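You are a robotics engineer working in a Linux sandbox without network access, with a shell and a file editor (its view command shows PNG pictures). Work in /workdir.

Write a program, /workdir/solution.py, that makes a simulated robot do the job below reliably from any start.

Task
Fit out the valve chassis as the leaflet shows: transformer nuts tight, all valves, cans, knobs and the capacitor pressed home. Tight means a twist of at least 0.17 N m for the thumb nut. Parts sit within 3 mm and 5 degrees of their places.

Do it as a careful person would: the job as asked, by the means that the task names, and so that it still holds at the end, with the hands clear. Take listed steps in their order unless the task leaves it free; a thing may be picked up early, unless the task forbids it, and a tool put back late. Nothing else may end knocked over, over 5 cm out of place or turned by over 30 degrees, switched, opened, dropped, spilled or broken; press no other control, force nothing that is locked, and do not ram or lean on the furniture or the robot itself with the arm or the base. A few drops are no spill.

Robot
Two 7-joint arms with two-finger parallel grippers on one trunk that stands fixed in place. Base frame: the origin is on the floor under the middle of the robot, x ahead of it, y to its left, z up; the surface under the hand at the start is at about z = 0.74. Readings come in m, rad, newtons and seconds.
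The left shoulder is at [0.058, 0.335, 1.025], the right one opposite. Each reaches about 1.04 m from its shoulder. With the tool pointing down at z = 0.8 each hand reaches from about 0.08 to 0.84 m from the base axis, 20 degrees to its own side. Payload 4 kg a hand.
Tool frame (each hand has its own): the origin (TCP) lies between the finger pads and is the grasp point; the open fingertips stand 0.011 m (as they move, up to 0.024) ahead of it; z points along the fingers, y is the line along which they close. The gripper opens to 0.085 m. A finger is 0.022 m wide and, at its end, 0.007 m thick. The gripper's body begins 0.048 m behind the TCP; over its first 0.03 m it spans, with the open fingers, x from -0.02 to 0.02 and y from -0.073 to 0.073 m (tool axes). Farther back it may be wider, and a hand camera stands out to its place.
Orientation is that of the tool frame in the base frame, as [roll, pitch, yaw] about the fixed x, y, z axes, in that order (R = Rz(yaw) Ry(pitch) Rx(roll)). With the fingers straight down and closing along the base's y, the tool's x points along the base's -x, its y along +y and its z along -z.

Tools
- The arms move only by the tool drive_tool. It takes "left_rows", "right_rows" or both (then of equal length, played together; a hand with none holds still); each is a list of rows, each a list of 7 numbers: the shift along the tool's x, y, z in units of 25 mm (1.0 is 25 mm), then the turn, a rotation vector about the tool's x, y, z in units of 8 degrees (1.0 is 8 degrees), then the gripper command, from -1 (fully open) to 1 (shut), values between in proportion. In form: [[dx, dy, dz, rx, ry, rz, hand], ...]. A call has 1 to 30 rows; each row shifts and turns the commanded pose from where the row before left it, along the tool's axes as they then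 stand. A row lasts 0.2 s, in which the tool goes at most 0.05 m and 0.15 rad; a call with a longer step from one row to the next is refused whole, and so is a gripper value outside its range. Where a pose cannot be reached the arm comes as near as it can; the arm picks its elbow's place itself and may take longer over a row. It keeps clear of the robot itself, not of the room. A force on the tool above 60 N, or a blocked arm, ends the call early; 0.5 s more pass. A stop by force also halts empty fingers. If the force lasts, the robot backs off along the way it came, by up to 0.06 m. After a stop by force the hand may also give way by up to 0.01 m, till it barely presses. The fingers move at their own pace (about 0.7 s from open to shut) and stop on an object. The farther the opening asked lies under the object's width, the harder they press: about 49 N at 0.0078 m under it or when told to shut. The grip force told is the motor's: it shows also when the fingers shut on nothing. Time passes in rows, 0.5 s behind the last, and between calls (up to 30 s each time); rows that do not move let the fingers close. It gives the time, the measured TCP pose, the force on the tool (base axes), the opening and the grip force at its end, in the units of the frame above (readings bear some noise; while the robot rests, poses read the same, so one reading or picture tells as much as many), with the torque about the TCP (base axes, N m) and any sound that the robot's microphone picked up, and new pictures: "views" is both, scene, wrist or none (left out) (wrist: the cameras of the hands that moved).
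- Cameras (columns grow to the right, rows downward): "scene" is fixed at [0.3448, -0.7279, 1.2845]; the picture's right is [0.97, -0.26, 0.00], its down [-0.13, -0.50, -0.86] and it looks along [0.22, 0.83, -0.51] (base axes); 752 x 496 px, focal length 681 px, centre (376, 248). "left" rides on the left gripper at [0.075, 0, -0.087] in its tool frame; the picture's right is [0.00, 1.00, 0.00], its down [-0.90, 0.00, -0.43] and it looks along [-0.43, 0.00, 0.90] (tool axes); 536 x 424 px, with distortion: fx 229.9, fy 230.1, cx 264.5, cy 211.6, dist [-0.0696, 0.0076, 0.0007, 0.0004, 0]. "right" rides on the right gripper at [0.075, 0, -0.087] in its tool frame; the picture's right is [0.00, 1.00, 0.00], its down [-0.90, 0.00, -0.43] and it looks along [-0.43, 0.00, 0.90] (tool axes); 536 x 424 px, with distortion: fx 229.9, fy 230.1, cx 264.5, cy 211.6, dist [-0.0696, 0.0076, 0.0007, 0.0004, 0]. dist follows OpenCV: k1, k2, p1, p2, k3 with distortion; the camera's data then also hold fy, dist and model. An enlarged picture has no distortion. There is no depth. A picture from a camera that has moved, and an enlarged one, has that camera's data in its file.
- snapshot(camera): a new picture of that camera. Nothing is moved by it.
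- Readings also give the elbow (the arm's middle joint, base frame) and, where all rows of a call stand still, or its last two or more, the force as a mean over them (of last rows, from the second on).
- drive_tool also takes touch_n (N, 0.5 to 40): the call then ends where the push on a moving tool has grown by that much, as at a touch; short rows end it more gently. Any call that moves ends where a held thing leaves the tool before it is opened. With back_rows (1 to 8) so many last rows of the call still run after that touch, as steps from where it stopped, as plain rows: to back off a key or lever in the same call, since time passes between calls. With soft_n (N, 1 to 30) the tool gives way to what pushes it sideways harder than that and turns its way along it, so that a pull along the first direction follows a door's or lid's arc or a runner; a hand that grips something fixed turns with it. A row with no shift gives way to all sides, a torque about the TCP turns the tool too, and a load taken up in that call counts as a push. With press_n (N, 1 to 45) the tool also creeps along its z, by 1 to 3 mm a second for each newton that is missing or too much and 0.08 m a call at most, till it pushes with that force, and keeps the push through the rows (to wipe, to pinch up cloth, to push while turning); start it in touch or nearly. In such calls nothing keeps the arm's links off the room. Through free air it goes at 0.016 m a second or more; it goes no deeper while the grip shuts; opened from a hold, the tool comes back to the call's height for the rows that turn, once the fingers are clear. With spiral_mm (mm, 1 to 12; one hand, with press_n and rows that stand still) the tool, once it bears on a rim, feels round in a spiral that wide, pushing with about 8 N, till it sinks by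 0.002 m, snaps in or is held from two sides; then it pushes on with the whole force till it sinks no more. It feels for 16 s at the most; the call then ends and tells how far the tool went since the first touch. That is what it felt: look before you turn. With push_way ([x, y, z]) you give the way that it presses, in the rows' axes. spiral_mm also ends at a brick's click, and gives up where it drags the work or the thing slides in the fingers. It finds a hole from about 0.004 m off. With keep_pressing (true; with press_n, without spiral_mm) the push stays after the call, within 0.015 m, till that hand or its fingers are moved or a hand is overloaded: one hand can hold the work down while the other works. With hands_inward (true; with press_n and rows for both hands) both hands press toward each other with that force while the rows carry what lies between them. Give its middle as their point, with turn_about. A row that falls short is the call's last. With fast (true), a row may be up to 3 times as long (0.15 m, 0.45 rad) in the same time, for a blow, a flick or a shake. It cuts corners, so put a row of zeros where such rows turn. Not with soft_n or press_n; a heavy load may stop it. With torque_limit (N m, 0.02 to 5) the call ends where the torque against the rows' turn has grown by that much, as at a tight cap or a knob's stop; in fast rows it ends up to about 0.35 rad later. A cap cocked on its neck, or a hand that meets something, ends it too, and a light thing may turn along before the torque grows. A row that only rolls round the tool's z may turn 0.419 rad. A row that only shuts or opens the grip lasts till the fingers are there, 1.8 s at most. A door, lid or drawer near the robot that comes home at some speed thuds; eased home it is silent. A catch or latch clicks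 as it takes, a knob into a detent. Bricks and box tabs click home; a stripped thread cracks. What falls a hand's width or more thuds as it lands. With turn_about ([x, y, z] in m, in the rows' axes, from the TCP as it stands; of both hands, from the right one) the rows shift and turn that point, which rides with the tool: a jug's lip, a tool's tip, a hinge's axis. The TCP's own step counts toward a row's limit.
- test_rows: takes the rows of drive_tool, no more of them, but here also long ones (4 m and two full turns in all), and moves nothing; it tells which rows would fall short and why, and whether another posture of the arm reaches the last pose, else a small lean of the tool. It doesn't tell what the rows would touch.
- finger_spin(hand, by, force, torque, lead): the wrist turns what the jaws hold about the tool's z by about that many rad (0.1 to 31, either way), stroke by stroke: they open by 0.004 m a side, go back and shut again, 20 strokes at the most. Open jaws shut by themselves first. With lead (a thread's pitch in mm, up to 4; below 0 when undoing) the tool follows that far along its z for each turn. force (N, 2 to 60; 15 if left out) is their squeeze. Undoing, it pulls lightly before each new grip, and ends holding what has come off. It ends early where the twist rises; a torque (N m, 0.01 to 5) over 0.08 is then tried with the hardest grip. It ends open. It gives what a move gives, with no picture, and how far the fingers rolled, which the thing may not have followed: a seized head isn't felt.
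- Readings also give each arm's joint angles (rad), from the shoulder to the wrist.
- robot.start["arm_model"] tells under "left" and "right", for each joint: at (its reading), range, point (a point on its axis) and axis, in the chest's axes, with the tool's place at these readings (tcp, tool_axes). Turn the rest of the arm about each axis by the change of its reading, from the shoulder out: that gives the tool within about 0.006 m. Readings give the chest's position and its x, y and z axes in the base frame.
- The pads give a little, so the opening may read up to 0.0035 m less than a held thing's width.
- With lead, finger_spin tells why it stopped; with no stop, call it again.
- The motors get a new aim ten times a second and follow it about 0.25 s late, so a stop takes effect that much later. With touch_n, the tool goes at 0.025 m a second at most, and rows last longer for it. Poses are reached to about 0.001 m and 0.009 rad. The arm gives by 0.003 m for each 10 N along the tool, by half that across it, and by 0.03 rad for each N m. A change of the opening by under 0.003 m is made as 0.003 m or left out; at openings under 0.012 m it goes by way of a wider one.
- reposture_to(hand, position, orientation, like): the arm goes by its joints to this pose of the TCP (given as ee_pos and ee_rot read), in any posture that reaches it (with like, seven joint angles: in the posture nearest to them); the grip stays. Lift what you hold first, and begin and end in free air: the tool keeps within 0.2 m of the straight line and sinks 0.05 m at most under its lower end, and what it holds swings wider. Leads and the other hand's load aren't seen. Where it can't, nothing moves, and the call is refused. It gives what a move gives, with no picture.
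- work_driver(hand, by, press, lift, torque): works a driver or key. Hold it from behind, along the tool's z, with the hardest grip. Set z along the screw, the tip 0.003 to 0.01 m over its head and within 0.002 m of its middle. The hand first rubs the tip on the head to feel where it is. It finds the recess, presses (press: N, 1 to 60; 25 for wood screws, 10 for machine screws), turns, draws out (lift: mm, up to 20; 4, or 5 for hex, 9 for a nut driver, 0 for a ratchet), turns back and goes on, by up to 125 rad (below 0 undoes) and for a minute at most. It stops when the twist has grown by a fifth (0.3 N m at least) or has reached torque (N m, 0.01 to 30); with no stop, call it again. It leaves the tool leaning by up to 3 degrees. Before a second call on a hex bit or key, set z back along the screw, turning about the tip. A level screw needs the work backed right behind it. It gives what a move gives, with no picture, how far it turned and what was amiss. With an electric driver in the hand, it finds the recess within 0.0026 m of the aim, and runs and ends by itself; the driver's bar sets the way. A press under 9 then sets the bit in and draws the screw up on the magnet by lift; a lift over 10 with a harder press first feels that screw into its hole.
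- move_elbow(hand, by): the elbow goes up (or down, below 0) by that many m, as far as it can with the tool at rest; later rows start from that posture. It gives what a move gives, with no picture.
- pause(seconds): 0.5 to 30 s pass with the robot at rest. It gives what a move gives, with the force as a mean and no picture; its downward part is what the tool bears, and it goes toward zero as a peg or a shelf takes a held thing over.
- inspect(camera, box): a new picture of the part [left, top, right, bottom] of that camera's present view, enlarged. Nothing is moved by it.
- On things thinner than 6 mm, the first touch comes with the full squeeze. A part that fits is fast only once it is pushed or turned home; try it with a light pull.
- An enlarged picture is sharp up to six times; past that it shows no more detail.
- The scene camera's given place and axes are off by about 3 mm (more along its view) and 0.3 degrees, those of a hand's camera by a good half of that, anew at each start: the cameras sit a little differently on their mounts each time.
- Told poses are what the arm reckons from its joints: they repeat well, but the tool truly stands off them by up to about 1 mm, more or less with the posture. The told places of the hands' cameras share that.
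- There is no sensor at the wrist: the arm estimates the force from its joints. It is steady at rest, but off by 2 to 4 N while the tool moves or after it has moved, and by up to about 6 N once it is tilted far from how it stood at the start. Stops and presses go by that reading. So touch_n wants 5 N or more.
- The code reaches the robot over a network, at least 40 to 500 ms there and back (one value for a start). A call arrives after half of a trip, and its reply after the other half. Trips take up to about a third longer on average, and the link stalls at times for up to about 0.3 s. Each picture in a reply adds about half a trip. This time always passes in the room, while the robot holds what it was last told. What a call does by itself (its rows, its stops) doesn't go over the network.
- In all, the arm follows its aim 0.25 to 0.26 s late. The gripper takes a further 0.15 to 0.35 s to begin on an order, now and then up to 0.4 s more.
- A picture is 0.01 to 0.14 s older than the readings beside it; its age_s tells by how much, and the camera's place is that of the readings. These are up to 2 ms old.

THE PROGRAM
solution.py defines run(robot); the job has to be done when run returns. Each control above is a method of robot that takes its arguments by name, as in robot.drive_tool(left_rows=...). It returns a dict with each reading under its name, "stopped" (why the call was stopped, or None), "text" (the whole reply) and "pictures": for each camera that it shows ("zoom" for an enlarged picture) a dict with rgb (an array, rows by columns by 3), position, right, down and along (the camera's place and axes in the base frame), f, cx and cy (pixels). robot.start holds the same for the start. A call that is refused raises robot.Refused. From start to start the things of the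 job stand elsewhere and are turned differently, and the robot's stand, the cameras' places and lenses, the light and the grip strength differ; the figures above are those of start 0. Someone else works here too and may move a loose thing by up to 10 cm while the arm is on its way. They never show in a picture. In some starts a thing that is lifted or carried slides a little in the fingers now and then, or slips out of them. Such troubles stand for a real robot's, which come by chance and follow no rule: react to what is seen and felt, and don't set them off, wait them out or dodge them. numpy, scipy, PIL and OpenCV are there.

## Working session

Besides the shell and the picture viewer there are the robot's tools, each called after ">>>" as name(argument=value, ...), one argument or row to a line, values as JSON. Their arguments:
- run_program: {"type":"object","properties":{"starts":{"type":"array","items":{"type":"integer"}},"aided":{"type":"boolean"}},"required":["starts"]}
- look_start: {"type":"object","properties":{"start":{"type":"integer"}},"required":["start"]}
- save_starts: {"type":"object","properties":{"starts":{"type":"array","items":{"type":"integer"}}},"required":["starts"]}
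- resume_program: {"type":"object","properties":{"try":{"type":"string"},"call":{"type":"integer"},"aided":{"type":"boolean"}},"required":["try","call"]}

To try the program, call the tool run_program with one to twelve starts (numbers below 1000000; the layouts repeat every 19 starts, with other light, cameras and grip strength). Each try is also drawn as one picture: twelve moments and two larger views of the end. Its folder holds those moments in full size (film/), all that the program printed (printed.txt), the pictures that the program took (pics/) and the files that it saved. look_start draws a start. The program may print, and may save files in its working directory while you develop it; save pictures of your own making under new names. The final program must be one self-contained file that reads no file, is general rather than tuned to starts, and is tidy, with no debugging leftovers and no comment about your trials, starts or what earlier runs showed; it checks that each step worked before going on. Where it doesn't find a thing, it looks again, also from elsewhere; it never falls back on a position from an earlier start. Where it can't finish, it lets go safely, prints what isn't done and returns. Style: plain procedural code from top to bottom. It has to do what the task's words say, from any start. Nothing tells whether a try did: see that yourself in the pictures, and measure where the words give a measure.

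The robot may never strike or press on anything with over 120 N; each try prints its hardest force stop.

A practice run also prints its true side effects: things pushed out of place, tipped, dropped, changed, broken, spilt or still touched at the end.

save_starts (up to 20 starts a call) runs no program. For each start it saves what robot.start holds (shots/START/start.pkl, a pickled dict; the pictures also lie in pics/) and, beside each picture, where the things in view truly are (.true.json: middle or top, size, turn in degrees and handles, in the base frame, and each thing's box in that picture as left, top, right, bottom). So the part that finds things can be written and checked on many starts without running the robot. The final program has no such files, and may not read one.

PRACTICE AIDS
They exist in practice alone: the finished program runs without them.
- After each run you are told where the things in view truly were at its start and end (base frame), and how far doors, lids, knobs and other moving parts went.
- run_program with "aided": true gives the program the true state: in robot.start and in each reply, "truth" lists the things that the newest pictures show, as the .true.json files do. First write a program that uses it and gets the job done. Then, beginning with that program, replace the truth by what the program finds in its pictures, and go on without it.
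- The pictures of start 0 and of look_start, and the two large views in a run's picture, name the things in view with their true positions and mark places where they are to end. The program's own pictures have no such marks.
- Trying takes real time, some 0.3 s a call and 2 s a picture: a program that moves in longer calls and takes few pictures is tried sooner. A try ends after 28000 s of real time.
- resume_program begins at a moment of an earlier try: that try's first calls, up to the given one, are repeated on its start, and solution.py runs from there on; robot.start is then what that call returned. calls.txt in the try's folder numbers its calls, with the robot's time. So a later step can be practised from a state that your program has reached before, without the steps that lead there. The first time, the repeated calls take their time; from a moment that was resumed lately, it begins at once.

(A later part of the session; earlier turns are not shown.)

```bash
cd /workdir; cat src/30_camera.py src/40_find.py
```

```text
# ---------------------------------------------------------------- pictures

def project(view, points):
    local = (np.asarray(points) - view.position) @ view.axes
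    return local[..., :2] / np.maximum(local[..., 2:], 0.01) * view.focal + view.centre


def back_project(view, pixels, height):
    """Where the rays through these pixels meet a level plane."""
    pixels = np.asarray(pixels, float)
    rays = np.concatenate([(pixels - view.centre) / view.focal, np.ones(pixels.shape[:-1] + (1,))], -1) @ view.axes.T
    return view.position + rays * ((height - view.position[2]) / rays[..., 2:])


def remount(view, mount):
    """Set a view's camera by the measured error of its mount."""
    view.position = view.told_position + view.told_axes @ mount[:3]
    view.axes = view.told_axes @ turn(mount[3:])
    return view


def make_view(picture, hand, mount):
    """A picture with its camera, its light evened out so that the bench mat has a standard green all over."""
    rgb = cv2.GaussianBlur(picture["rgb"].astype(np.float32), (0, 0), 0.7)
    sample = cv2.resize(rgb, None, fx=0.25, fy=0.25, interpolation=cv2.INTER_AREA)
    red, green, blue = np.moveaxis(sample, -1, 0)
    mat = (green > 1.35 * red) & (green > blue) & (blue > red) & (green > 35)
    light = np.tile(MAT.astype(np.float32), sample.shape[:2] + (1,))
    if mat.mean() > 0.04:
        blur = 0.25 * picture["f"] * 0.035 / (picture["position"][2] - TABLE)
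        weight = (cv2.erode(mat.astype(np.float32), np.ones((3, 3))) * (green / 140) ** 2)[..., None]
        usual = np.percentile(sample[mat], 70, axis=0)
        light = (cv2.GaussianBlur(sample * weight, (0, 0), blur) + 0.02 * usual) / (cv2.GaussianBlur(weight, (0, 0), blur)[..., None] + 0.02)
    told = np.column_stack([picture["right"], picture["down"], picture["along"]])
    view = SimpleNamespace(hand=hand, image=features(rgb * cv2.resize(MAT / light, rgb.shape[1::-1])), focal=picture["f"],
                           centre=np.array([picture["cx"], picture["cy"]]) - 0.5,
                           told_position=np.array(picture["position"]), told_axes=Rotation.from_matrix(told).as_matrix())
    return remount(view, mount)


def margin_in(view, points):
    """How many pixels inside the picture these points lie."""
    pixels = project(view, points)
    return np.minimum(pixels, np.array(view.image.shape[1::-1]) - 1 - pixels).min(-1)


def top_view(view, spot, half, scale):
    """The picture redrawn as if its camera looked straight down: at the height of `spot` it is a map of `scale` px/m."""
    def lens(camera):
        return np.array([[camera.focal, 0, camera.centre[0]], [0, camera.focal, camera.centre[1]], [0, 0, 1]])

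    size = 2 * np.round(np.broadcast_to(half, 2) * scale).astype(int) + 1
    top = SimpleNamespace(position=view.position, axes=np.diag([1.0, -1.0, -1.0]), focal=scale * (view.position[2] - spot[2]),
                          centre=size // 2 - (spot - view.position)[:2] * [scale, -scale])
    warp = lens(view) @ view.axes.T @ top.axes @ np.linalg.inv(lens(top))
    shrink = view.focal / top.focal
    source = cv2.GaussianBlur(view.image, (0, 0), 0.4 * shrink) if shrink > 1.5 else view.image
    flags = cv2.INTER_LINEAR | cv2.WARP_INVERSE_MAP
    top.image = cv2.warpPerspective(source, warp, tuple(size.tolist()), flags=flags)
    top.seen = cv2.warpPerspective(np.ones(source.shape[:2], np.float32), warp, tuple(size.tolist()), flags=flags) > 0.99
    return top


def draw(view, canvas, item):
    """Paint a thing as the camera would see it; the fourth channel marks its outline."""
    model = UPRIGHT[item.kind] if item.kind in UPRIGHT and item.axes[2, 2] > 0.9 else SHAPES[item.kind]
    pixels = np.round(8 * project(view, item.centre + model.points @ item.axes.T)).astype(np.int32)
    eye = (view.position - item.centre) @ item.axes[:, 2]
    distance = np.maximum(model.points[:, 0, 2] - eye, eye - model.points[:, -1, 2])
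    foot = item.centre[2] - (model.radius if is_lying(item) else model.length / 2)
    seen_through = BACKDROPS[np.searchsorted([0.005, 0.03], foot - TABLE)]
    for i in np.argsort(-distance - model.glass, kind="stable"):
        cv2.fillConvexPoly(canvas, cv2.convexHull(pixels[i]), (model.colours[i] + model.glass[i] * seen_through).tolist(), shift=3)


def render(view, items):
    """What a top view would show of these things on the bare mat."""
    rows, columns = view.image.shape[:2]
    fine = SimpleNamespace(position=view.position, axes=view.axes, focal=2 * view.focal, centre=2 * view.centre + 0.5)
    canvas = np.zeros((2 * rows, 2 * columns, 4), np.float32)
    for item in sorted(items, key=lambda item: (item.kind in PARTS, -np.linalg.norm(item.centre - view.position))):
        draw(fine, canvas, item)
    return cv2.resize(canvas, (columns, rows), interpolation=cv2.INTER_AREA)


def template(top, item, border):
    """A thing alone as a top view would show it, and the pixel of that small picture's corner."""
    pixels = project(top, item.centre + SHAPES[item.kind].points.reshape(-1, 3) @ item.axes.T)
    corner = np.floor(pixels.min(0)).astype(int) - border
    columns, rows = np.ceil(pixels.max(0)).astype(int) - corner + 1 + border
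    window = SimpleNamespace(position=top.position, axes=top.axes, focal=top.focal, centre=top.centre - corner,
                             image=np.empty((rows, columns)))
    return render(window, [item]), corner


def set_background(top, items):
    """Prepare a top view for matching, given the things already known to be there."""
    top.known = render(top, items)[..., :3].copy()
    for backdrop in BACKDROPS[1:, :3]:
        plain = top.seen & (np.abs(top.known - backdrop).sum(-1) < 0.01)
        if plain.sum() > 200:
            top.known[plain] = backdrop + np.clip(np.median(top.image[plain], axis=0) - backdrop, -0.8, 0.8)
    image = np.where(top.seen[..., None], top.image, top.known)
    top.rest = ((image - top.known) ** 2).sum(-1)
    top.stack = np.dstack([2 * (image - top.known), (top.known ** 2 - image ** 2).sum(-1)])
    return top


def peak(scores):
    """Column and row of the best score, and the fraction of a pixel by which the true peak lies off them."""
    y, x = np.add(np.unravel_index(scores[1:-1, 1:-1].argmax(), np.subtract(scores.shape, 2)), 1)
    lines = scores[y, x - 1:x + 2], scores[y - 1:y + 2, x]
    return x, y, np.array([np.clip((a - c) / min(2 * (a - 2 * b + c), -1e-6), -0.5, 0.5) for a, b, c in lines])


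def match(top, item, reach):
    """Slide a thing by up to `reach` to where it and a clean margin round it explain a top view best.

    Its fit is 1 at best, and 0 where it explains nothing."""
    scale = top.focal / (top.position[2] - item.centre[2])
    border, span = int(round(0.004 * scale)), int(np.ceil(reach * scale))
    picture, corner = template(top, item, border)
    rows, columns = picture.shape[:2]
    low = np.maximum(corner - span, 0)
    window = np.s_[low[1]:max(corner[1] + rows + span, 0), low[0]:max(corner[0] + columns + span, 0)]
    found = thing(item.kind, item.centre, item.axes)
    if min(np.subtract(top.rest[window].shape, (rows, columns))) < 2:
        return found
    body = picture[..., 3]
    margin = cv2.dilate(body, cv2.getStructuringElement(cv2.MORPH_ELLIPSE, (2 * border + 1,) * 2)) - body
    scores = cv2.matchTemplate(top.stack[window], picture, cv2.TM_CCORR) - cv2.matchTemplate(top.rest[window], margin, cv2.TM_CCORR)
    x, y, fraction = peak(scores)
    under = np.s_[low[1] + y:low[1] + y + rows, low[0] + x:low[0] + x + columns]
    contrast = picture[..., :3] - top.known[under] * picture[..., 3:]
    found.centre = back_project(top, project(top, item.centre) + low + (x, y) + fraction - corner, item.centre[2])
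    found.fit = float(scores[y, x] / ((contrast ** 2).sum() + 1e-6))
    return found


# ---------------------------------------------------------------- finding things

def awkwardness(view, places):
    """Low for a camera that looks straight down on a place and has it well inside its picture."""
    margin = margin_in(view, places)
    return np.linalg.norm((places - view.position)[..., :2], axis=-1) + np.maximum(55 - margin, 0) * 0.004 + (margin < 1)


def bench_map(views, height, scale, known=()):
    """All pictures joined into one map at this height, each place taken from the camera nearest above it.

    It also tells how strange a place looks, beside the known things, to any camera near by, and to which."""
    middle, half = np.array([0.63, 0.08, height]), np.array([0.39, 0.74])
    tops = [set_background(top_view(view, middle, half, scale), known) for view in views]
    rows, columns = tops[0].seen.shape
    whole = SimpleNamespace(position=middle + 100 * UP, axes=tops[0].axes, focal=100 * scale, centre=np.array([columns // 2, rows // 2]))
    whole.places = back_project(whole, np.dstack(np.meshgrid(np.arange(columns), np.arange(rows))), height)
    awkward = np.array([awkwardness(view, whole.places) for view in views])
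    nearest = (awkward.argmin(0), *np.indices((rows, columns)))
    whole.image, whole.seen = np.array([top.image for top in tops])[nearest], np.array([top.seen for top in tops])[nearest]
    unexplained = np.array([top.rest for top in tops]) * (awkward < awkward.min(0) + 0.05)
    whole.strange, whole.witness = unexplained.max(0), unexplained.argmax(0)
    return set_background(whole, [])


def best_of(items):
    return max(items, key=lambda item: item.fit)


def match_all(tops, item, reach):
    matches = [match(top, item, reach) for top in tops]
    found = thing(item.kind, np.mean([each.centre for each in matches], axis=0), item.axes)
    found.fit = np.mean([each.fit for each in matches])
    return found


def refine(tops, item, reach, steps=(8, 4, 2, 1)):
    """Shift and turn a thing, in ever smaller steps of degrees, till it fits these top views best."""
    best = match_all(tops, item, reach)
    for step in np.radians(steps):
        best = best_of([best] + [match_all(tops, thing(best.kind, best.centre, yawed(angle) @ best.axes), 0.004) for angle in (-step, step)])
    return best


def find_large(views, kind, top_height, known):
    """Look for the chassis or a rack all over the bench."""
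    whole = set_background(bench_map(views, TABLE + top_height, 250), known)
    centre = [0.63, 0.08, TABLE + SHAPES[kind].length / 2]
    rough = sorted((match(whole, thing(kind, centre, yawed(angle)), 0.8) for angle in np.radians(np.arange(0, 360, 7.2))), key=lambda item: item.fit)
    fine = [set_background(bench_map(views, TABLE + top_height, 500), known)]
    return best_of([refine(fine, item, 0.012, (3, 1.5, 0.7, 0.4)) for item in rough[-3:]])


def find_bench(job, views):
    """The outline of the mat, which ends on the left at a wall, and the leaflet, which is known by its foot."""
    whole = bench_map(views, TABLE, 500, [job.chassis])
    red, blue, brightness = np.moveaxis(cv2.blur(whole.image, (3, 3)), -1, 0)
    mat = cv2.morphologyEx((whole.seen & (np.hypot(red, blue) < 0.6)).astype(np.uint8), cv2.MORPH_OPEN, np.ones((9, 9))) > 0
    job.outline = cv2.convexHull(whole.places[mat][:, :2].astype(np.float32))
    job.wall = whole.places[mat.sum(1) > 0.4 * mat.sum(1).max(), 0, 1].max()
    paper = whole.seen & (np.hypot(red - 1.7, blue - 0.3) < 0.6) & (brightness > -0.15) & (whole.strange > 1.5) & (whole.places[..., 0] > 0.7)
    paper = cv2.morphologyEx(cv2.morphologyEx(paper.astype(np.uint8), cv2.MORPH_OPEN, np.ones((9, 2))), cv2.MORPH_CLOSE, np.ones((5, 5)))
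    front = whole.places[np.arange(len(paper)), paper.argmax(1)][paper.any(1)]
    job.furniture, most = [], 50
    for angle in np.radians(np.arange(-20, 20.1, 0.5)) if len(front) else ():
        depth, along, _ = (front @ yawed(angle)).T
        together = (np.abs(depth - depth[:, None]) < 0.004) & (np.abs(along - along[:, None] - LEAFLET_WIDTH / 2) < LEAFLET_WIDTH / 2 + 0.002)
        foot = front[together[together.sum(1).argmax()]]
        if len(foot) > most:
            job.furniture, most = [thing("leaflet", (foot[0] + foot[-1]) / 2, yawed(angle))], len(foot)


def on_bench(job, point):
    """Whether a point lies on the open mat, short of the clutter at its back."""
    leaflet = [solid for item in job.furniture if item.kind == "leaflet" for solid in solids_of(item)]
    inside = cv2.pointPolygonTest(job.outline, point[:2].tolist(), True)
    return point[0] < FAR_EDGE - 0.035 and inside > 0.004 and clearance(point[None], leaflet) > 0


def sight_landmarks(job, view, hiding, reach):
    """The chassis's landmarks that a picture shows, each with its pixel."""
    scale = min(2000, 1.2 * view.focal / (view.position[2] - TABLE - PLATE / 1000))
    top = top_view(view, spot_on(job.chassis, 0, 0, PLATE), 0.2, scale)
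    weights = np.float32([0.3, 0.3, 1.0])
    image, expected = weights * top.image, weights * render(top, [job.chassis, *fitted_parts(job), *hiding])[..., :3]
    half, span = int(0.018 * scale), int(reach * scale)
    sightings = []
    for mark in [mark for mark in LANDMARKS if all(place[:2] != mark[:2] for _, place in job.fitted)]:
        point = spot_on(job.chassis, *mark)
        pixel = project(top, point)
        u, v = np.round(pixel).astype(int)
        window = np.s_[v - half - span:v + half + span + 1, u - half - span:u + half + span + 1]
        if top.seen[max(v - half + 2, 0):v + half - 1, max(u - half + 2, 0):u + half - 1].all() and margin_in(top, point) > half + span + 1:
            scores = cv2.matchTemplate(image[window], expected[v - half:v + half + 1, u - half:u + half + 1], cv2.TM_CCOEFF_NORMED)
            x, y, fraction = peak(scores)
            if scores[y, x] > 0.72 and scores[y, x] == scores.max():
                sightings.append((mark, project(view, back_project(top, pixel + (x, y) + fraction - span, point[2]))))
    return sightings


def fit_chassis(job, views, reach, hiding=(), calibrate=False):
    """Place the chassis by its landmarks and, if asked, measure how the cameras sit. Tells how many landmarks agree."""
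    seen = [(view, sight_landmarks(job, view, hiding, reach)) for view in views]
    seen = [(view, *map(np.array, zip(*sightings))) for view, sightings in seen if sightings]
    if sum(len(marks) for _, marks, _ in seen) < 2:
        return 0
    centre, axes, told = job.chassis.centre, job.chassis.axes, np.vstack([marks for _, marks, _ in seen])
    doubt = np.where(np.abs(told[:, 0]) == PLATE_SIZE[0] / 2, 0.001, 0.0005)

    def misses(guess):
        job.chassis.centre, job.chassis.axes = centre + [guess[0], guess[1], 0], yawed(guess[2]) @ axes
        if calibrate:
            job.mount = dict(zip(HANDS, guess[3:].reshape(2, 6)))
        found = [back_project(remount(view, job.mount[view.hand]), pixels, TABLE + marks[:, 2:] / 1000) for view, marks, pixels in seen]
        return ((np.vstack(found) - spot_on(job.chassis, *told.T))[:, :2] / doubt[:, None]).ravel()

    spread = np.r_[0.002, 0.002, 0.005, ([0.002] * 3 + [0.003] * 3) * 2 * calibrate]
    start = np.r_[0, 0, 0, np.concatenate([job.mount[hand] for hand in HANDS])][:len(spread)]
    answer = least_squares(lambda guess: np.r_[misses(guess), guess / spread], start, x_scale=spread, loss="soft_l1").x
    agreeing = (np.hypot(*misses(answer).reshape(-1, 2).T) < 3).sum()
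    for view in views:
        remount(view, job.mount[view.hand])
    return agreeing


def locate_chassis(job, views):
    """Find the chassis in these pictures, where it was or anywhere else."""
    if not job.chassis or fit_chassis(job, views, 0.008) < 10:
        earlier, job.chassis = job.chassis, find_large(views, "chassis", PLATE / 1000, [])
        if fit_chassis(job, views, 0.008) < 6:
            job.chassis = earlier
            raise Trouble("the chassis is not to be seen")


def fitted_parts(job):
    return [thing(kind, spot_on(job.chassis, *place), job.chassis.axes) for kind, place in job.fitted]


def fixtures(job):
    return [job.chassis, *job.furniture, *fitted_parts(job)] if job.chassis else []


def floor_at(job, point):
    """The height of what a part rests on here: the bench, a rack, the chassis's plate or the transformer on it."""
    under = [item for item in fixtures(job) if item.kind in SIZES and (np.abs((point - item.centre) @ item.axes)[:2] * 2000 < SIZES[item.kind]).all()]
    return max([TABLE] + [centre[2] + half[2] for centre, _, half in (solids_of(item)[0] for item in under)])


def is_lying(part):
    return abs(part.axes[2, 2]) < 0.5


def flipped(part):
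    return thing(part.kind, part.centre, part.axes @ turn([np.pi, 0, 0]))


def resting_poses(job, kind, view, place):
    """The ways in which a part seen toward this place may be resting."""
    model = SHAPES[kind]
    if kind == "transformer":
        ways = [(yawed(angle), model.length / 2) for angle in np.radians(np.arange(0, 180, 15))]
    else:
        ways = [(np.eye(3), model.length / 2)] + [(turn([np.pi, 0, 0]), model.length / 2)] * ("valve" not in kind and kind != "nut")
        ways += [(yawed(angle) @ turn([0, np.pi / 2, 0]), model.radius) for angle in np.radians(np.arange(0, 360 if "valve" in kind else 180, 18))]
    poses = []
    for floor, pins_at in ((0.0, 0.0), (0.015, 0.0085), (0.045, 0.051), (0.082, 0.082)):
        if abs(floor_at(job, back_project(view, project(view, place), TABLE + floor + 0.012)) - TABLE - floor) < 0.001 or not floor:
            for axes, height in ways:
                base = pins_at if model.pins and axes[2, 2] > 0.5 else floor
                poses.append(thing(kind, back_project(view, project(view, place), TABLE + base + height), axes))
    return poses


def overlap(a, b):
    """Whether two parts would take up the same room."""
    core = a.centre + np.linspace(-0.4, 0.4, 7)[:, None] * SHAPES[a.kind].length * a.axes[:, 2]
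    return clearance(core, solids_of(b)) < 0.6 * SHAPES[a.kind].radius


def views_of(views, part, known, most, scale, half=0.09):
    """Top views round a part, from the cameras nearest above it."""
    near = sorted(views, key=lambda view: awkwardness(view, part.centre))
    near = near[:1] + [view for view in near[1:most] if margin_in(view, part.centre) >= 50]
    return [set_background(top_view(view, part.centre, half, scale), known) for view in near]


def brightness_at(view, points):
    pixels = project(view, points).astype(np.float32)
    return cv2.remap(view.image[..., 2], pixels[..., 0], pixels[..., 1], cv2.INTER_LINEAR)


def base_shows(view, can):
    """Whether the end of a lying can that is taken for its base shows thin bright pins, or a black opening."""
    model, axis = SHAPES[can.kind], can.axes[:, 2]
    base, across = can.centre - axis * model.length / 2, np.linspace(-0.012, 0.012, 61)[:, None] * np.cross(UP, axis)
    if not model.pins:
        return brightness_at(view, base + across[16:-16] + np.linspace(-0.005, 0.005, 7)[:, None, None] * UP).mean() < -1.55
    profile = brightness_at(view, base + across + np.linspace(0.001, 0.005, 9)[:, None, None] * axis).mean(0, keepdims=True)
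    return (profile - cv2.morphologyEx(profile, cv2.MORPH_OPEN, np.ones((1, 13))))[0, 7:-7].max() > 0.3


def wafer_brightness(view, valve):
    """How bright a lying valve is all across, just above its pins, where the pale wafer should be."""
    model, angles = SHAPES[valve.kind], np.linspace(-0.7, 0.7, 15)
    arc = model.radius * np.column_stack([np.cos(angles), np.sin(angles)]) @ tool_axes(view.position - valve.centre, valve.axes[:, 2]).T[:2]
    arcs = valve.centre + (np.linspace(0.005, 0.012, 15)[:, None, None] - model.length / 2) * valve.axes[:, 2] + arc
    return np.convolve(np.percentile(brightness_at(view, arcs), 25, axis=1), np.ones(5) / 5, "valid").max()


def right_way_round(views, known, part):
    """A lying valve with its base at the end where the pictures show it."""
    if not is_lying(part) or not SHAPES[part.kind].dome:
        return part
    view = min(views, key=lambda view: awkwardness(view, part.centre))
    top, = views_of([view], part, known, 1, 1400)
    return max((match(top, way, 0.008) for way in (part, flipped(part))), key=lambda way: way.fit + 0.3 * wafer_brightness(view, way))


def merit(part):
    """A match's fit beside what is usual for its kind, less a doubt where it rests in an unlikely way."""
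    unlikely = is_lying(part) if part.kind in FLAT_PARTS else not is_lying(part)
    return part.fit / USUAL_FIT.get(part.kind, 0.85) - 0.15 * unlikely


def rests_soundly(job, part):
    """Whether a part's lowest point is at the height of what lies under it."""
    foot = part.centre[2] - (SHAPES[part.kind].radius if is_lying(part) else SHAPES[part.kind].length / 2)
    return on_bench(job, part.centre) and abs(foot - floor_at(job, part.centre)) < 0.01


def candidates_at(job, views, view, place, kinds, known):
    """The likeliest parts, of these kinds, to be what a picture shows at a place."""
    top = set_background(top_view(view, place, 0.11, 330), known)
    rough = []
    for kind in kinds:
        matches = sorted((match(top, pose, SHAPES[kind].length / 3 + 0.01) for pose in resting_poses(job, kind, view, place)), key=merit, reverse=True)
        for lying in (True, False):
            rough += islice((part for part in matches if is_lying(part) == lying and part.fit > 0.1 and rests_soundly(job, part)), 1)
    return [refine(views_of(views, part, known, 2, 700), part, 0.006, (6, 3)) for part in sorted(rough, key=merit)[-4:]]


def likeliest_set(candidates, credits, wanted):
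    """The candidates of the highest credit in all that neither overlap nor outnumber their kind."""
    if not candidates:
        return []
    clashes = [np.isin(range(len(candidates)), (i, j)) for (i, a), (j, b) in combinations(enumerate(candidates), 2)
               if np.linalg.norm(a.centre - b.centre) < 0.07 and (overlap(a, b) or overlap(b, a))]
    kinds = [[part.kind == kind for part in candidates] for kind in wanted]
    limits = np.array(kinds + clashes, float), 0, [*wanted.values()] + [1] * len(clashes)
    chosen = milp(-np.array(credits), integrality=1, bounds=(0, 1), constraints=limits).x
    return [part for part, taken in zip(candidates, chosen) if taken > 0.5]


def find_parts(job, views):
    """The loose parts: every spot that the known things leave unexplained is tried against each missing kind."""
    def credit(part):
        doubts = [(0.2, job.ghosts), (9, fitted_parts(job))]
        return merit(part) - sum(doubt for doubt, others in doubts for other in others if part.kind == other.kind and overlap(part, other))

    wanted = {kind: SHAPES[kind].count - sum(fitted == kind for fitted, _ in job.fitted) for kind in PARTS}
    found, tried = [], [refine(views_of(views, part, fixtures(job), 2, 700), part, 0.004, (3,)) for part in job.loose]
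    for least in (0.55, 0.4, 0.25):
        missing = [kind for kind in PARTS if sum(part.kind == kind for part in found) < wanted[kind]]
        if not missing:
            break
        known = fixtures(job) + found
        whole = bench_map(views, TABLE + 0.012, 500, known)
        blobs = cv2.GaussianBlur(cv2.erode(np.minimum(whole.strange, 5), np.ones((3, 3))), (0, 0), 3)
        seeds = (blobs == cv2.dilate(blobs, np.ones((13, 13)))) & (blobs > 1.3 * least)
        for place, witness in zip(whole.places[seeds], whole.witness[seeds]):
            if on_bench(job, place):
                tried += candidates_at(job, views, views[witness], place, missing, known)
        likely = [part for part in tried if credit(part) > least]
        found = likeliest_set(likely, [credit(part) - 0.9 * least for part in likely], wanted)
    for i, part in enumerate(found):
        known = fixtures(job) + found[:i] + found[i + 1:]
        found[i] = refine(views_of(views, part, known, 2, 1200), right_way_round(views, known, part), 0.004, (3, 1.5))
    return found
```

```bash
cd /workdir; cat src/50_look.py src/60_plan.py; cat exp/dev.py
```

```text
# ---------------------------------------------------------------- looking

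def look(job, hand, point, zoom=2.0):
    """An enlarged picture round a point."""
    position, axes = pose_of(job, hand)
    local = ((point - position) @ axes - CAMERA_AT) @ CAMERA_AXES
    half = np.round(PICTURE_SIZE / 2 / zoom)
    middle = np.round(np.clip(local[:2] / local[2] * FOCAL + PICTURE_SIZE / 2, half, PICTURE_SIZE - half))
    reply = job.robot.inspect(camera=hand, box=np.r_[middle - half, middle + half].astype(int).tolist())
    return make_view(reply["pictures"]["zoom"], hand, job.mount[hand])


def viewpoint(hand, spot, distance, roll=0.0):
    """A pose from which the hand's camera sees a spot past the fingers, as nearly from above as the arm allows."""
    outward = unit((spot - SHOULDER[hand]) * [1, 1, 0])
    poses = []
    for lean in np.radians([0, -7, 7, -14, 14, 21, 28, 35]):
        axes = turn(lean * np.cross(outward, UP)) @ tool_axes(yawed(roll) @ outward, -UP)
        poses.append((spot - axes @ (distance * unit([-0.12, 0, 1]) + CAMERA_AT), axes))
    return min(poses, key=lambda pose: max(strain(hand, pose), 0.8))


def sweep(job):
    """Pictures of the whole bench, taken with both hands, from other spots each time."""
    offset = np.array([(0, 0, 0), (0.04, -0.06, 0), (-0.03, 0.04, 0)][job.sweeps % 3])
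    job.sweeps += 1
    views = []
    for i, y in enumerate((0.55, 0.35, 0.15)):
        for x in (0.42, 0.62, 0.82)[::(-1) ** i]:
            spots = {"left": np.array([x, min(y + offset[1], 0.55), TABLE]) + offset * [1, 0, 0], "right": np.array([x, y - 0.6, TABLE]) + offset}
            travel(job, {hand: viewpoint(hand, spots[hand], 0.36) for hand in HANDS})
            views += [look(job, hand, spots[hand]) for hand in HANDS]
    return views


def calibration_views(job):
    """The chassis seen by each hand with its wrist rolled both ways, which shows how the camera sits."""
    views = []
    for hand in HANDS:
        spot = min((spot_on(job.chassis, x, 0, PLATE) for x in (-40, 40)), key=lambda spot: np.linalg.norm(spot - SHOULDER[hand]))
        for roll in (1.9, -1.9):
            send(job, hand, viewpoint(hand, spot, 0.27, roll))
            views.append(look(job, hand, spot))
    return views


def survey(job):
    """Find the chassis, what stands round it and all loose parts anew."""
    job.opening = dict.fromkeys(HANDS, 0.06)
    views = sweep(job)
    locate_chassis(job, views)
    find_bench(job, views)
    if not job.calibrated:
        views += calibration_views(job)
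        for reach in (0.008, 0.003):
            job.calibrated = fit_chassis(job, views, reach, calibrate=True) > 15
    for kind in RACK_HOLES:
        rack_found = find_large(views, kind, SHAPES[kind].length, fixtures(job))
        if rack_found.fit > 0.5:
            job.furniture.append(refine(views_of(views, rack_found, fixtures(job), 3, 900, 0.14), rack_found, 0.006, (1, 0.5, 0.25)))
    job.loose, job.views = find_parts(job, views), views


def find_chassis_again(job, hand):
    """Look with the free hand all round the place where the chassis was last seen."""
    spots = [spot_on(job.chassis, x, 0, PLATE) for x in (-110, 0, 110)]
    views = []
    for spot in spots:
        send(job, hand, viewpoint(hand, spot, 0.36))
        views.append(look(job, hand, spot))
    locate_chassis(job, views)


def look_closely(job, hand, part):
    """Check a part from near by, and correct its place and its turn. Gives the picture."""
    view = look(job, hand, part.centre)
    known = fixtures(job) + [other for other in job.loose if other is not part]
    tops = views_of([view], part, known, 1, 1500)
    turns = (9, 5, 3, 1.5, 0.7) if is_lying(part) or part.kind == "transformer" else ()
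    found = refine(tops, part, 0.015, turns)
    if found.fit < 0.3 or (found.fit < 0.45 and found.fit < 0.75 * part.fit):
        job.ghosts.append(part)
        raise Trouble(f"the {part.kind} is no longer where it was")
    found = refine(tops, right_way_round([view], known, found), 0.005, turns[3:])
    part.centre, part.axes = found.centre, found.axes
    return view


def look_at_end(job, hand, can):
    """Find out which end of a lying can is its base, by a slanting look at the end that is easier to see."""
    model, solids, options = SHAPES[can.kind], obstacles(job, can), []
    for way, aside in product((can, flipped(can)), (0, -0.3, 0.3, -0.6, 0.6)):
        axis = way.axes[:, 2]
        sight, end = unit(0.5 * axis + aside * np.cross(UP, axis) - UP), can.centre - axis * model.length / 2
        hidden = max(0.008 - clearance(end - np.linspace(0.002, 0.15, 30)[:, None] * sight, solids), 0)
        for angle, back in product(np.radians(np.arange(0, 360, 30)), (0.15, 0.45)):
            axes = tool_axes(heading(angle), sight) @ turn([0, back, 0])
            pose = end - 0.24 * sight - axes @ CAMERA_AT, axes
            options.append((10 * strain(hand, pose) ** 4 + 1000 * hidden + abs(aside) + apart(job.aim[hand], pose)[1], pose, way))
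    options.sort(key=lambda option: option[0])
    _, pose, way = next((option for option in options if room_at(solids, [option[1]], FULL_OPEN) > 0.02), options[0])
    can.axes = way.axes
    send(job, hand, pose)
    if not base_shows(look_closely(job, hand, can), can):
        can.centre, can.axes = can.centre + can.axes[:, 2] * 0.0065 * (model.pins > 0), flipped(can).axes

# ---------------------------------------------------------------- choosing grasps

def hold_of(part, pose):
    """A part's place in the frame of the tool that takes it. The jaws centre it and turn it square to themselves."""
    position, axes = pose
    own = axes.T @ part.axes
    if part.kind != "transformer" and abs(own[1, 2]) < 0.5:
        own = tool_axes(np.cross([0, 1, 0], own[:, 2]), own[:, 2])
    across = own[:, np.abs(own[1]).argmax()]
    return thing(part.kind, (part.centre - position) @ axes * [1, 0, 1], turn(swing(across, np.round(across[1]) * np.array([0, 1, 0]))) @ own)


def carrying(hold, centre, axes):
    """The tool pose that puts a held part at this place."""
    tool = axes @ hold.axes.T
    return centre - tool @ hold.centre, tool


def carried(hold, pose):
    return thing(hold.kind, pose[0] + pose[1] @ hold.centre, pose[1] @ hold.axes)


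def grip_lines(part):
    """Where the jaws can close on a part: a cost, the point between them, their direction and the part's width there."""
    model, axis = SHAPES[part.kind], part.axes[:, 2]
    if part.kind == "transformer":
        return [(2.0 * i, part.centre, sign * part.axes[:, i], SIZES["transformer"][i] / 1000) for i in (0, 1) for sign in (1, -1)]
    if not is_lying(part):
        point = part.centre + UP * (model.length / 2 - model.dome - 0.003)
        return [(0.0, point, heading(angle), 2 * model.radius) for angle in np.radians(np.arange(0, 360, 20))]
    across = np.cross(UP, axis)
    near_base = model.length / 2 if part.kind in FLAT_PARTS else max(model.length - model.dome - 0.041, 0.01)
    places = {0.0: near_base, 0.7: near_base + 0.007, 1.0: max(near_base - 0.012, 0.009), 1.2: model.length / 2, 1.5: model.length - model.dome - 0.008}
    lines = [(cost, part.centre + (place - model.length / 2) * axis, sign * across, 2 * model.radius) for cost, place in places.items() for sign in (1, -1)]
    if model.length < FULL_OPEN - 0.008:
        lines += [(3.0 + 200 * abs(aside) + 8 * abs(skew), part.centre + aside * across, sign * yawed(skew) @ axis, model.length)
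                  for aside, skew, sign in product((0, -0.004, 0.004, -0.007, 0.007), (0, -0.2, 0.2), (1, -1))]
    return lines


def grasps(job, part):
    """The ways to take a part that keep the fingertips off what it rests on, the plainest first."""
    floor, ways = floor_at(job, part.centre), []
    for cost, point, closing, width in grip_lines(part):
        rolls = (0, -12, 12, -22, 22) if is_lying(part) and abs(closing @ part.axes[:, 2]) < 0.5 else (0,)
        for roll, pitch, slack in product(rolls, (0, -15, 15, -30, 30, -45, 45), (0.014, 0.007)):
            axes = tool_axes(np.cross(UP, closing), -UP) @ turn([np.radians(roll), 0, 0]) @ turn([0, np.radians(pitch), 0])
            opening = min(width + slack, FULL_OPEN)
            droop = 0.011 * abs(axes[2, 0]) + (opening / 2 + 0.008) * abs(axes[2, 1])
            deep = min((point[2] - floor - 0.0015 - droop) / -axes[2, 2], 0.015 if is_lying(part) else 0.022)
            for depth, shallow in ((deep, 0.0), (0.004 if is_lying(part) else 0.6 * deep, 1.0)):
                if 0.003 <= depth <= deep:
                    pose = point + axes[:, 2] * (depth - tip_ahead(width)), axes
                    failures = sum(np.max(np.divide(apart(pose, failed), (0.006, 0.15))) < 1 for failed in job.failed_grasps)
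                    total = cost + abs(pitch) / 25 + abs(roll) / 8 + shallow + (slack < 0.01) + 3 * failures
                    ways.append(SimpleNamespace(cost=total, pose=pose, opening=opening, width=width))
    return sorted(ways, key=lambda way: way.cost)


def crowding(room):
    return np.inf if room < 0.0015 else 4 * max(0.0, 1 - room / 0.006)


def effort(hand, *poses):
    load = strain(hand, *poses)
    return np.inf if load > 1 else 2 * load


def hover_rise(job, kind, place):
    """How far above its place a part has to be to pass over all that stands on the chassis."""
    highest = max([91] + [z + 500 * SHAPES[other].length for other, (_, _, z) in job.fitted])
    return (highest + 16 - place[2]) / 1000 + SHAPES[kind].length / 2


def best_placing(job, hand, hold, place):
    """The best turn, about the upright, in which a held part can be brought home; and its cost."""
    best = np.inf, None
    if hold.axes[2, 2] > (-0.999 if hold.kind == "nut" else -0.85 if hold.kind == "transformer" else -0.9):
        return best
    solids, rise = obstacles(job), hover_rise(job, hold.kind, place)
    opening = 2 * SHAPES[hold.kind].radius + 0.008 if abs(hold.axes[1, 1]) < 0.5 or hold.kind != "transformer" else 0.08
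    for angle in np.radians(np.arange(0, 360, 180 if hold.kind == "transformer" else 15)):
        pose = carrying(hold, spot_on(job.chassis, *place), job.chassis.axes @ yawed(angle))
        cost = effort(hand, pose, shifted(pose, (rise - 0.01) * UP)) + 0.2 * abs(posture(hand, pose)[2])
        if cost < best[0]:
            cost += crowding(clearance(hand_points(shifted(pose, 0.006 * (hold.kind == "nut") * UP), opening), solids) - 0.001)
            best = min(best, (cost, angle), key=lambda option: option[0])
    return best


def best_receiving(job, hand, kind, taken, place):
    """The best hold from above, on a part whose lower `taken` metres lie in the other hand; and its cost."""
    model, best = SHAPES[kind], (np.inf, None)
    for lean, grip in product(np.radians([0, -8, 8, -16, 16, -24, 24]), (0.026, 0.018)):
        tips = 0.0045 if kind in FLAT_PARTS else max(model.length - model.dome - grip, taken + 0.011 * abs(np.sin(lean)))
        held = model.length - model.dome - tips
        cost = 10 * abs(lean) + 120 * (0.026 - held)
        if cost < best[0] and held > 0.008:
            axes = turn([0, np.pi + lean, 0])
            hold = thing(kind, UP * (tip_ahead(2 * model.radius) - 0.008) + axes[:, 2] * (model.length / 2 - tips - 0.008), axes)
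            best = min(best, (cost + best_placing(job, hand, hold, place)[0], hold), key=lambda option: option[0])
    return best


def onward(job, hand, hold, place, memo):
    """What can follow a grasp: its cost, and the hold for the other hand if the part is to be handed over."""
    slope, model = hold.axes[2, 2], SHAPES[hold.kind]
    if hold.kind != "transformer" and -0.05 < slope < 0.75 and abs(hold.axes[1, 2]) < 0.5:
        crossing = model.length / 2 - hold.centre[0] / hold.axes[0, 2]
        key = hand, round(crossing + 0.015 + 0.01 * slope, 3)
        if key not in memo:
            memo[key] = best_receiving(job, OTHER[hand], hold.kind, key[1], place)
        return 1 + memo[key][0], memo[key][1]
    key = hand, *np.round(hold.centre, 3), *np.round(hold.axes.ravel(), 2)
    if key not in memo:
        memo[key] = best_placing(job, hand, hold, place)[0]
    return memo[key], None


def plan_pick(job, part, place):
    """The best hand and grasp for a part. Where none leads on to `place`, the part is to be put aside first."""
    floor = floor_at(job, part.centre)
    solids = [solid for solid in obstacles(job, part) if clearance(part.centre[None], [solid]) < 0.25
              and abs(solid[0][2] + solid[2][-1] - floor) > 0.001]
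    best, memo = SimpleNamespace(cost=np.inf), {}
    for way in grasps(job, part):
        for hand in HANDS if way.cost < best.cost else ():
            hover = backed_off(way.pose, 0.065)
            distance, angle = apart(job.aim[hand], hover)
            cost = way.cost + effort(hand, way.pose, hover, shifted(way.pose, 0.025 * UP)) + min(8 * distance + 4 * angle, 1.0) + 0.1 * angle
            if cost < best.cost:
                hold = hold_of(part, way.pose)
                further, receiving = onward(job, hand, hold, place, memo) if place else (np.inf, None)
                cost += min(further, DETOUR)
            if cost < best.cost:
                cost += crowding(clearance(hand_points(way.pose, way.opening), solids))
            if cost < best.cost:
                best = SimpleNamespace(cost=cost, part=part, hand=hand, way=way, hover=hover, hold=hold, receiving=receiving, aside=further > DETOUR)
    return best


def plan_handover(job, giver, receiving):
    """Poses for both hands, in a V low over the free bench, and the pose from which the taking hand comes in."""
    hold, taker, solids = job.hold[giver], OTHER[giver], obstacles(job)
    rise = np.pi / 4 - np.arcsin(hold.axes[2, 2]) / 2
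    axes = tool_axes(np.cross([1.0, 0, 0], [0, SIDE[taker] * np.cos(rise), np.sin(rise)]), [0, SIDE[taker] * np.cos(rise), np.sin(rise)])
    opening, beyond_top, options = 2 * SHAPES[hold.kind].radius + 0.02, (SHAPES[hold.kind].dome + 0.05) * axes[:, 2], []
    for x, y, z in product((0.37, 0.43, 0.49, 0.55, 0.61), np.arange(-0.35, 0.31, 0.05), (0.82, 0.86, 0.9, 0.95)):
        centre = np.array([x, y, z])
        giving = min((carrying(hold, centre, axes @ yawed(angle)) for angle in (0, np.pi)), key=lambda pose: pose[1][2, 2])
        taking = max((carrying(receiving, centre, axes @ yawed(angle)) for angle in (np.pi / 2, -np.pi / 2)), key=lambda pose: pose[1][0, 0])
        below = clearance(np.array([[x, y, TABLE + 0.01]]), solids_of(job.chassis)[:1])
        cost = (effort(giver, giving) + effort(taker, taking, shifted(taking, beyond_top)) + 10 * z + 25 * max(0.1 - below, 0)
                + 10 * max(0.43 - x, 0) + 2 * np.linalg.norm(centre - job.aim[giver][0]))
        options.append((cost, giving, taking))
    for cost, giving, taking in sorted(options, key=lambda option: option[0]):
        waiting = shifted(taking, beyond_top)
        if cost < np.inf and room_at(solids, [giving, backed_off(giving, 0.06), taking, waiting], opening) > 0.02:
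            return giving, taking, waiting
    raise Trouble("there is no room to hand the part over")


def plan_aside(job, hand, pickers):
    """A pose that sets the held part down in the open, in easy reach of one of the `pickers`."""
    hold, solids, options = job.hold[hand], obstacles(job), []
    model, axes = SHAPES[hold.kind], hold.rest
    height = TABLE + (model.radius if abs(axes[2, 2]) < 0.5 else model.length / 2)
    for x, y in product(np.arange(0.34, 0.72, 0.03), np.arange(-0.42, 0.55, 0.03)):
        centre = np.array([x, y, height])
        free = clearance(np.array([[x, y, TABLE + 0.01]]), solids) - model.length / 2
        stretch = min(abs(np.linalg.norm((centre - SHOULDER[picker])[:2]) - 0.51) for picker in pickers)
        cost = 100 * max(0.05 - free, 0) + 100 * max(stretch - 0.15, 0) + 2 * np.linalg.norm(centre - job.aim[hand][0])
        for angle in np.radians(np.arange(0, 360, 45)) if free > 0.015 else ():
            pose = carrying(hold, centre, yawed(angle) @ axes)
            options.append((cost + effort(hand, pose, shifted(pose, 0.05 * UP)) + 0.2 * apart(job.aim[hand], pose)[1], pose))
    for cost, pose in sorted(options, key=lambda option: option[0]):
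        if cost < np.inf and clearance(hand_points(pose, min(job.now[hand + "_width"] + 0.014, FULL_OPEN)), solids) > 0.008:
            return pose
    raise Trouble("there is no room to put the part down")


def pickers_for(job, kind, place):
    """The hands that can take a part from a handy spot and get it to its place."""
    if kind in FLAT_PARTS:
        hold = thing(kind, UP * (0.0255 - SHAPES[kind].length / 2), turn([0, np.pi, 0]) @ yawed(np.pi / 2 * (kind == "transformer")))
        costs = {hand: best_placing(job, hand, hold, place)[0] for hand in HANDS}
    else:
        costs = {hand: best_receiving(job, OTHER[hand], kind, 0.025, place)[0] for hand in HANDS}
    return [hand for hand in HANDS if costs[hand] <= min(costs.values()) + 2]


# ================= development harness
import os,pickle,time,traceback,json
np.set_printoptions(suppress=True,linewidth=250,precision=4,legacy='1.25')
START=int(os.getcwd().rsplit('start',1)[1].split('_')[0]) if 'start' in os.getcwd() else 0
CFG=json.load(open('/workdir/exp/cfg.json'))
MINE=CFG.get(str(START),CFG.get('all',{}))
if 'steps' in MINE: STEPS=[STEPS[i] for i in MINE['steps']]
if 'weak' in MINE: GRIP_SHARE=MINE['weak']
if 'slant' in MINE: PRESS_SLANT=MINE['slant']
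LOG=open('log.txt','w');T0=time.time();JOB=[None]
def log(*a): print(*a,file=LOG,flush=True)
BASE={'stopped','text','time_s','truth','pictures','chest position','chest axes'}|{h+k for h in HANDS for k in ('_ee_pos','_ee_rot','_force','_wrist_torque','_width','_grip_force','_joint angles','_elbow')}
class Spy:
    def __init__(s,r): s.r=r;s.start=r.start;s.Refused=r.Refused;s.n=0;s.last=r.start
    def __getattr__(s,name):
        def call(**k):
            fn='>'.join(f.name for f in traceback.extract_stack()[:-1] if f.name in OURS and f.name not in('run','drive','glide','send','fit_part','call','install'))
            if name=='finger_spin' and MINE.get('nospin'):
                r=s.r.drive_tool(**{k['hand']+'_rows':[[0,0,0,0,0,0,.2]]},views='none');r=s.r.drive_tool(**{k['hand']+'_rows':[[0,0,.12,0,0,0,.2]]},views='none');s.n+=2;r['stopped']='twist';return r
            r=getattr(s.r,name)(**k);s.n+=1
            if name=='inspect':
                pickle.dump(dict(r['pictures']['zoom'],hand=k['camera'],fn=fn),open(f'pic{s.n:03d}.pkl','wb'));log(s.n,fn,'PIC',k['camera']);return r
            hs=[h for h in HANDS if h+'_rows' in k or k.get('hand')==h];opt={a:b for a,b in k.items() if 'rows' not in a and a not in('views','push_way','hand')}
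            log(s.n,round(r['time_s'],1),fn,name[:5],max([len(k[a]) for a in k if a.endswith('t_rows')]+[0]),opt or '',*[f"{h[0].upper()} {np.array(r[h+'_ee_pos'])} F{r[h+'_force']} w{r[h+'_width']} g{r[h+'_grip_force']}" for h in hs],
                ('STOP '+r['stopped'][-70:]) if r['stopped'] else '',{a:r[a] for a in r if a not in BASE and 'allow' not in a and 'mean' not in a} or '')
            s.last=r;return r
        return call
OURS={n for n,f in list(globals().items()) if callable(f) and getattr(f,'__module__',None)==run.__module__}
def state(job): return {k:v for k,v in job.__dict__.items() if k not in('robot','now')}
def wrap(name,before=None,after=None):
    f=globals()[name]
    def w(*a,**k):
        if before: before(*a,**k)
        r=f(*a,**k)
        if after: after(r,*a,**k)
        return r
    globals()[name]=w
def brief(p): return f"{p.kind} {p.centre} ax{np.round(p.axes[:,2],2)} fit {p.fit:.2f}"
def b_fit(job,kind,place):
    log('=== STEP',len(job.fitted),kind,'call',job.robot.n,'real',round(time.time()-T0));d=state(job);d['views']=[];pickle.dump(d,open(f'state{job.robot.n:03d}.pkl','wb'))
wrap('fit_part',b_fit)
def a_survey(r,job):
    log('chassis',job.chassis.centre,np.degrees(turn_vector(job.chassis.axes)[2]),'mount',job.mount,'wall',job.wall,[(f.kind,round(f.fit,2)) for f in job.furniture]);[log('  ',brief(p)) for p in job.loose]
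    pickle.dump(state(job),open(f'survey{job.robot.n:03d}.pkl','wb'))
wrap('survey',None,a_survey)
wrap('look_closely',lambda job,hand,p:log('  before',brief(p)),lambda r,job,hand,p:log('  after ',brief(p)))
wrap('pick',None,lambda p,job,*a:log('  picked',p.hand,'cost',round(p.cost,1),'way',round(p.way.cost,1),'aside',p.aside,'hold',brief(p.hold),'recv',p.receiving and brief(p.receiving)))
wrap('approach',None,lambda r,job,*a:log('  home',r[0],'chassis',job.chassis.centre,round(np.degrees(turn_vector(job.chassis.axes)[2]),2)))
_Ti=Trouble.__init__
Trouble.__init__=lambda s,m:(log('!!! TROUBLE',m),_Ti(s,m))[1]
if 'load' in MINE:
    _survey=survey
    def survey(job):
        if MINE.get('load'):
            job.__dict__.update(pickle.load(open(MINE.pop('load'),'rb')));job.aim={h:pose_of(job,h) for h in HANDS}
        else: _survey(job)
_run=run
def run(robot):
    try: _run(Spy(robot))
    except Exception: traceback.print_exc(limit=-4,file=LOG);LOG.flush();raise
    log('END real',round(time.time()-T0))
```

```bash
cd /workdir; grep -n "=== STEP 10" runs/017_start52/log.txt | head -3; awk '/=== STEP 10/{f=1} f' runs/017_start52/log.txt | grep -v "sweep" | cut -c1-170 | head -50; cat tmp/pics.py; cat tmp/dev.py
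```

```text
402:=== STEP 10 small valve call 296 real 2674
443:=== STEP 10 small valve call 325 real 2786
484:=== STEP 10 small valve call 354 real 2921
=== STEP 10 small valve call 296 real 2674
297 932.0 pick>travel drive 11  L [0.4408 0.4592 0.9799] F[-2.4, 0.6, 2.5] w0.0267 g0.1 R [ 0.5902 -0.0162  0.8254] F[0.2, -2.6, 0.2] w0.0656 g0.1  
  before small valve [ 0.5858 -0.022   0.7495] ax[-0.87  0.5   0.  ] fit 0.63
298 pick>look_closely>look PIC right
!!! TROUBLE the small valve is no longer where it was
chassis [0.4984 0.1075 0.74  ] -6.164564510949807 mount {'left': array([-0.0006,  0.    ,  0.0014,  0.0019,  0.0049, -0.0003]), 'right': array([ 0.0008,  0.0017,  0.0003,
   screening can [ 0.7481 -0.0045  0.753 ] ax[-0.67  0.74  0.  ] fit 0.81
   knob [0.6912 0.5666 0.7485] ax[0. 0. 1.] fit 0.92
   small valve [ 0.5867 -0.0223  0.7495] ax[-0.88  0.48  0.  ] fit 0.69
   coil can [0.4795 0.534  0.753 ] ax[0.79 0.61 0.  ] fit 0.86
   knob [0.6877 0.2477 0.7485] ax[0. 0. 1.] fit 0.93
   coil can [0.7468 0.1154 0.753 ] ax[-0.82  0.57  0.  ] fit 0.87
   screening can [ 0.4034 -0.0707  0.753 ] ax[-0.98  0.18  0.  ] fit 0.72
   screening can [ 0.6996 -0.1234  0.7695] ax[0. 0. 1.] fit 0.83
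=== STEP 10 small valve call 325 real 2786
326 981.0 pick>travel drive 10  L [0.4402 0.4594 0.9798] F[-2.6, -0.4, 1.6] w0.0608 g0.1 R [ 0.5911 -0.0179  0.8272] F[-0.2, -1.9, 0.1] w0.0656 g0.0  
  before small valve [ 0.5867 -0.0223  0.7495] ax[-0.88  0.48  0.  ] fit 0.69
327 pick>look_closely>look PIC right
!!! TROUBLE the small valve is no longer where it was
chassis [0.4982 0.1077 0.74  ] -6.158979788005829 mount {'left': array([-0.0006,  0.    ,  0.0014,  0.0019,  0.0049, -0.0003]), 'right': array([ 0.0008,  0.0017,  0.0003,
   small valve [ 0.5865 -0.0225  0.7495] ax[-0.87  0.5   0.  ] fit 0.68
   screening can [ 0.4038 -0.0708  0.753 ] ax[-0.98  0.18  0.  ] fit 0.72
   screening can [ 0.6995 -0.1233  0.7695] ax[0. 0. 1.] fit 0.84
   knob [0.6911 0.5665 0.7485] ax[0. 0. 1.] fit 0.92
   coil can [0.48   0.5343 0.753 ] ax[0.79 0.61 0.  ] fit 0.87
   knob [0.6876 0.2474 0.7485] ax[0. 0. 1.] fit 0.90
   coil can [0.7463 0.1159 0.753 ] ax[-0.82  0.57  0.  ] fit 0.88
   screening can [ 0.7475 -0.0037  0.753 ] ax[-0.71  0.71  0.  ] fit 0.75
=== STEP 10 small valve call 354 real 2921
355 1028.1 pick>travel drive 11  L [0.4406 0.4604 0.9796] F[-2.1, 0.2, 1.8] w0.0608 g0.0 R [ 0.5896 -0.0173  0.8265] F[-0.1, -2.3, 0.2] w0.0656 g0.0  
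  before small valve [ 0.5865 -0.0225  0.7495] ax[-0.87  0.5   0.  ] fit 0.68
356 pick>look_closely>look PIC right
!!! TROUBLE the small valve is no longer where it was
chassis [0.4982 0.108  0.74  ] -6.073958722490068 mount {'left': array([-0.0006,  0.    ,  0.0014,  0.0019,  0.0049, -0.0003]), 'right': array([ 0.0008,  0.0017,  0.0003,
   coil can [0.48   0.5343 0.753 ] ax[0.79 0.61 0.  ] fit 0.89
   screening can [ 0.7475 -0.0037  0.753 ] ax[-0.69  0.73  0.  ] fit 0.76
   knob [0.6912 0.5667 0.7485] ax[0. 0. 1.] fit 0.94
   knob [0.6877 0.2476 0.7485] ax[0. 0. 1.] fit 0.89
   coil can [0.7466 0.1159 0.753 ] ax[-0.82  0.57  0.  ] fit 0.88
   small valve [0.3897 0.07   0.7945] ax[ 0.45 -0.89 -0.  ] fit 0.45
   screening can [ 0.403  -0.0712  0.753 ] ax[-0.98  0.21  0.  ] fit 0.75
   screening can [ 0.6997 -0.1238  0.7695] ax[0. 0. 1.] fit 0.89
=== STEP 10 small valve call 383 real 3059
384 1083.0 pick>travel drive 12  L [0.367  0.0543 0.8718] F[-2.8, -0.6, 2.6] w0.0575 g0.0 R [ 0.4402 -0.4597  0.9793] F[-0.4, -1.7, 0.1] w0.0608 g0.2  
  before small valve [0.3897 0.07   0.7945] ax[ 0.45 -0.89 -0.  ] fit 0.45
385 pick>look_closely>look PIC left
  after  small valve [0.3937 0.0805 0.7945] ax[-0.69  0.72  0.  ] fit 0.45
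386 1090.6 pick>travel drive 15  L [0.4406 0.4604 0.98  ] F[-1.8, -0.7, 1.1] w0.0575 g0.2 R [0.3891 0.0757 0.8713] F[-0.2, -2.2, 0.1] w0.0656 g0.2  
  before small valve [0.3937 0.0805 0.7945] ax[-0.69  0.72  0.  ] fit 0.45
387 pick>look_closely>look PIC right
import sys
exec(open('/workdir/tmp/dev.py').read())
# pics.py cols scale run:n ...
L=[]
for a in sys.argv[3:]:
    r,n=a.split(':');p=load(glob.glob(f'/workdir/runs/*{r}/pic{int(n):03d}.pkl')[-1]);im=cv2.resize(p['rgb'],None,fx=float(sys.argv[2]),fy=float(sys.argv[2]),interpolation=cv2.INTER_AREA)
    cv2.putText(im,a,(3,14),0,.5,(255,255,0),1);L.append(im)
show(grid(L,int(sys.argv[1])))
import sys,pickle,glob,time
import numpy as np
for f in sorted(glob.glob('/workdir/src/*.py')): exec(compile(open(f).read(),f,'exec'))
np.set_printoptions(suppress=True,linewidth=200,precision=4)
def load(f): return pickle.load(open(f,'rb'))
def survey_views(i):
    d=load(f'/workdir/data/survey{i}.pkl')
    return [make_view(p,p['hand'],np.zeros(6)) for p in d['pics']],d['truth']
def unfeat(F):
    F=F[...,:3]+np.array([10*(80-140)/368,10*(118-140)/368,np.log(368)])
    tot=np.exp(F[...,2]);a=F[...,0]*tot/10;b=F[...,1]*tot/10;g=(tot-30-a-b)/3
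    return np.clip(np.stack([g+a,g,g+b],-1),0,255).astype(np.uint8)
def show(im,f='/workdir/tmp/m.png'): cv2.imwrite(f,np.ascontiguousarray(im[:,:,::-1]))
def grid(L,n):
    h=max(a.shape[0] for a in L);w=max(a.shape[1] for a in L);o=np.zeros((h*((len(L)+n-1)//n),w*n,3),np.uint8)
    for i,a in enumerate(L): o[i//n*h:i//n*h+a.shape[0],i%n*w:i%n*w+a.shape[1]]=a
    return o
cv2.setNumThreads(1)
np.set_printoptions(legacy='1.25')
def pic(run,n,mount):
    p=load(f'/workdir/runs/{run}/pic{n:03d}.pkl');return make_view(p,p['hand'],mount[p['hand']])
def state_at(run,n,kind='state'):
    f=max(f for f in glob.glob(f'/workdir/runs/{run}/{kind}*.pkl') if int(f[-7:-4])<=n);return SimpleNamespace(**load(f))
```

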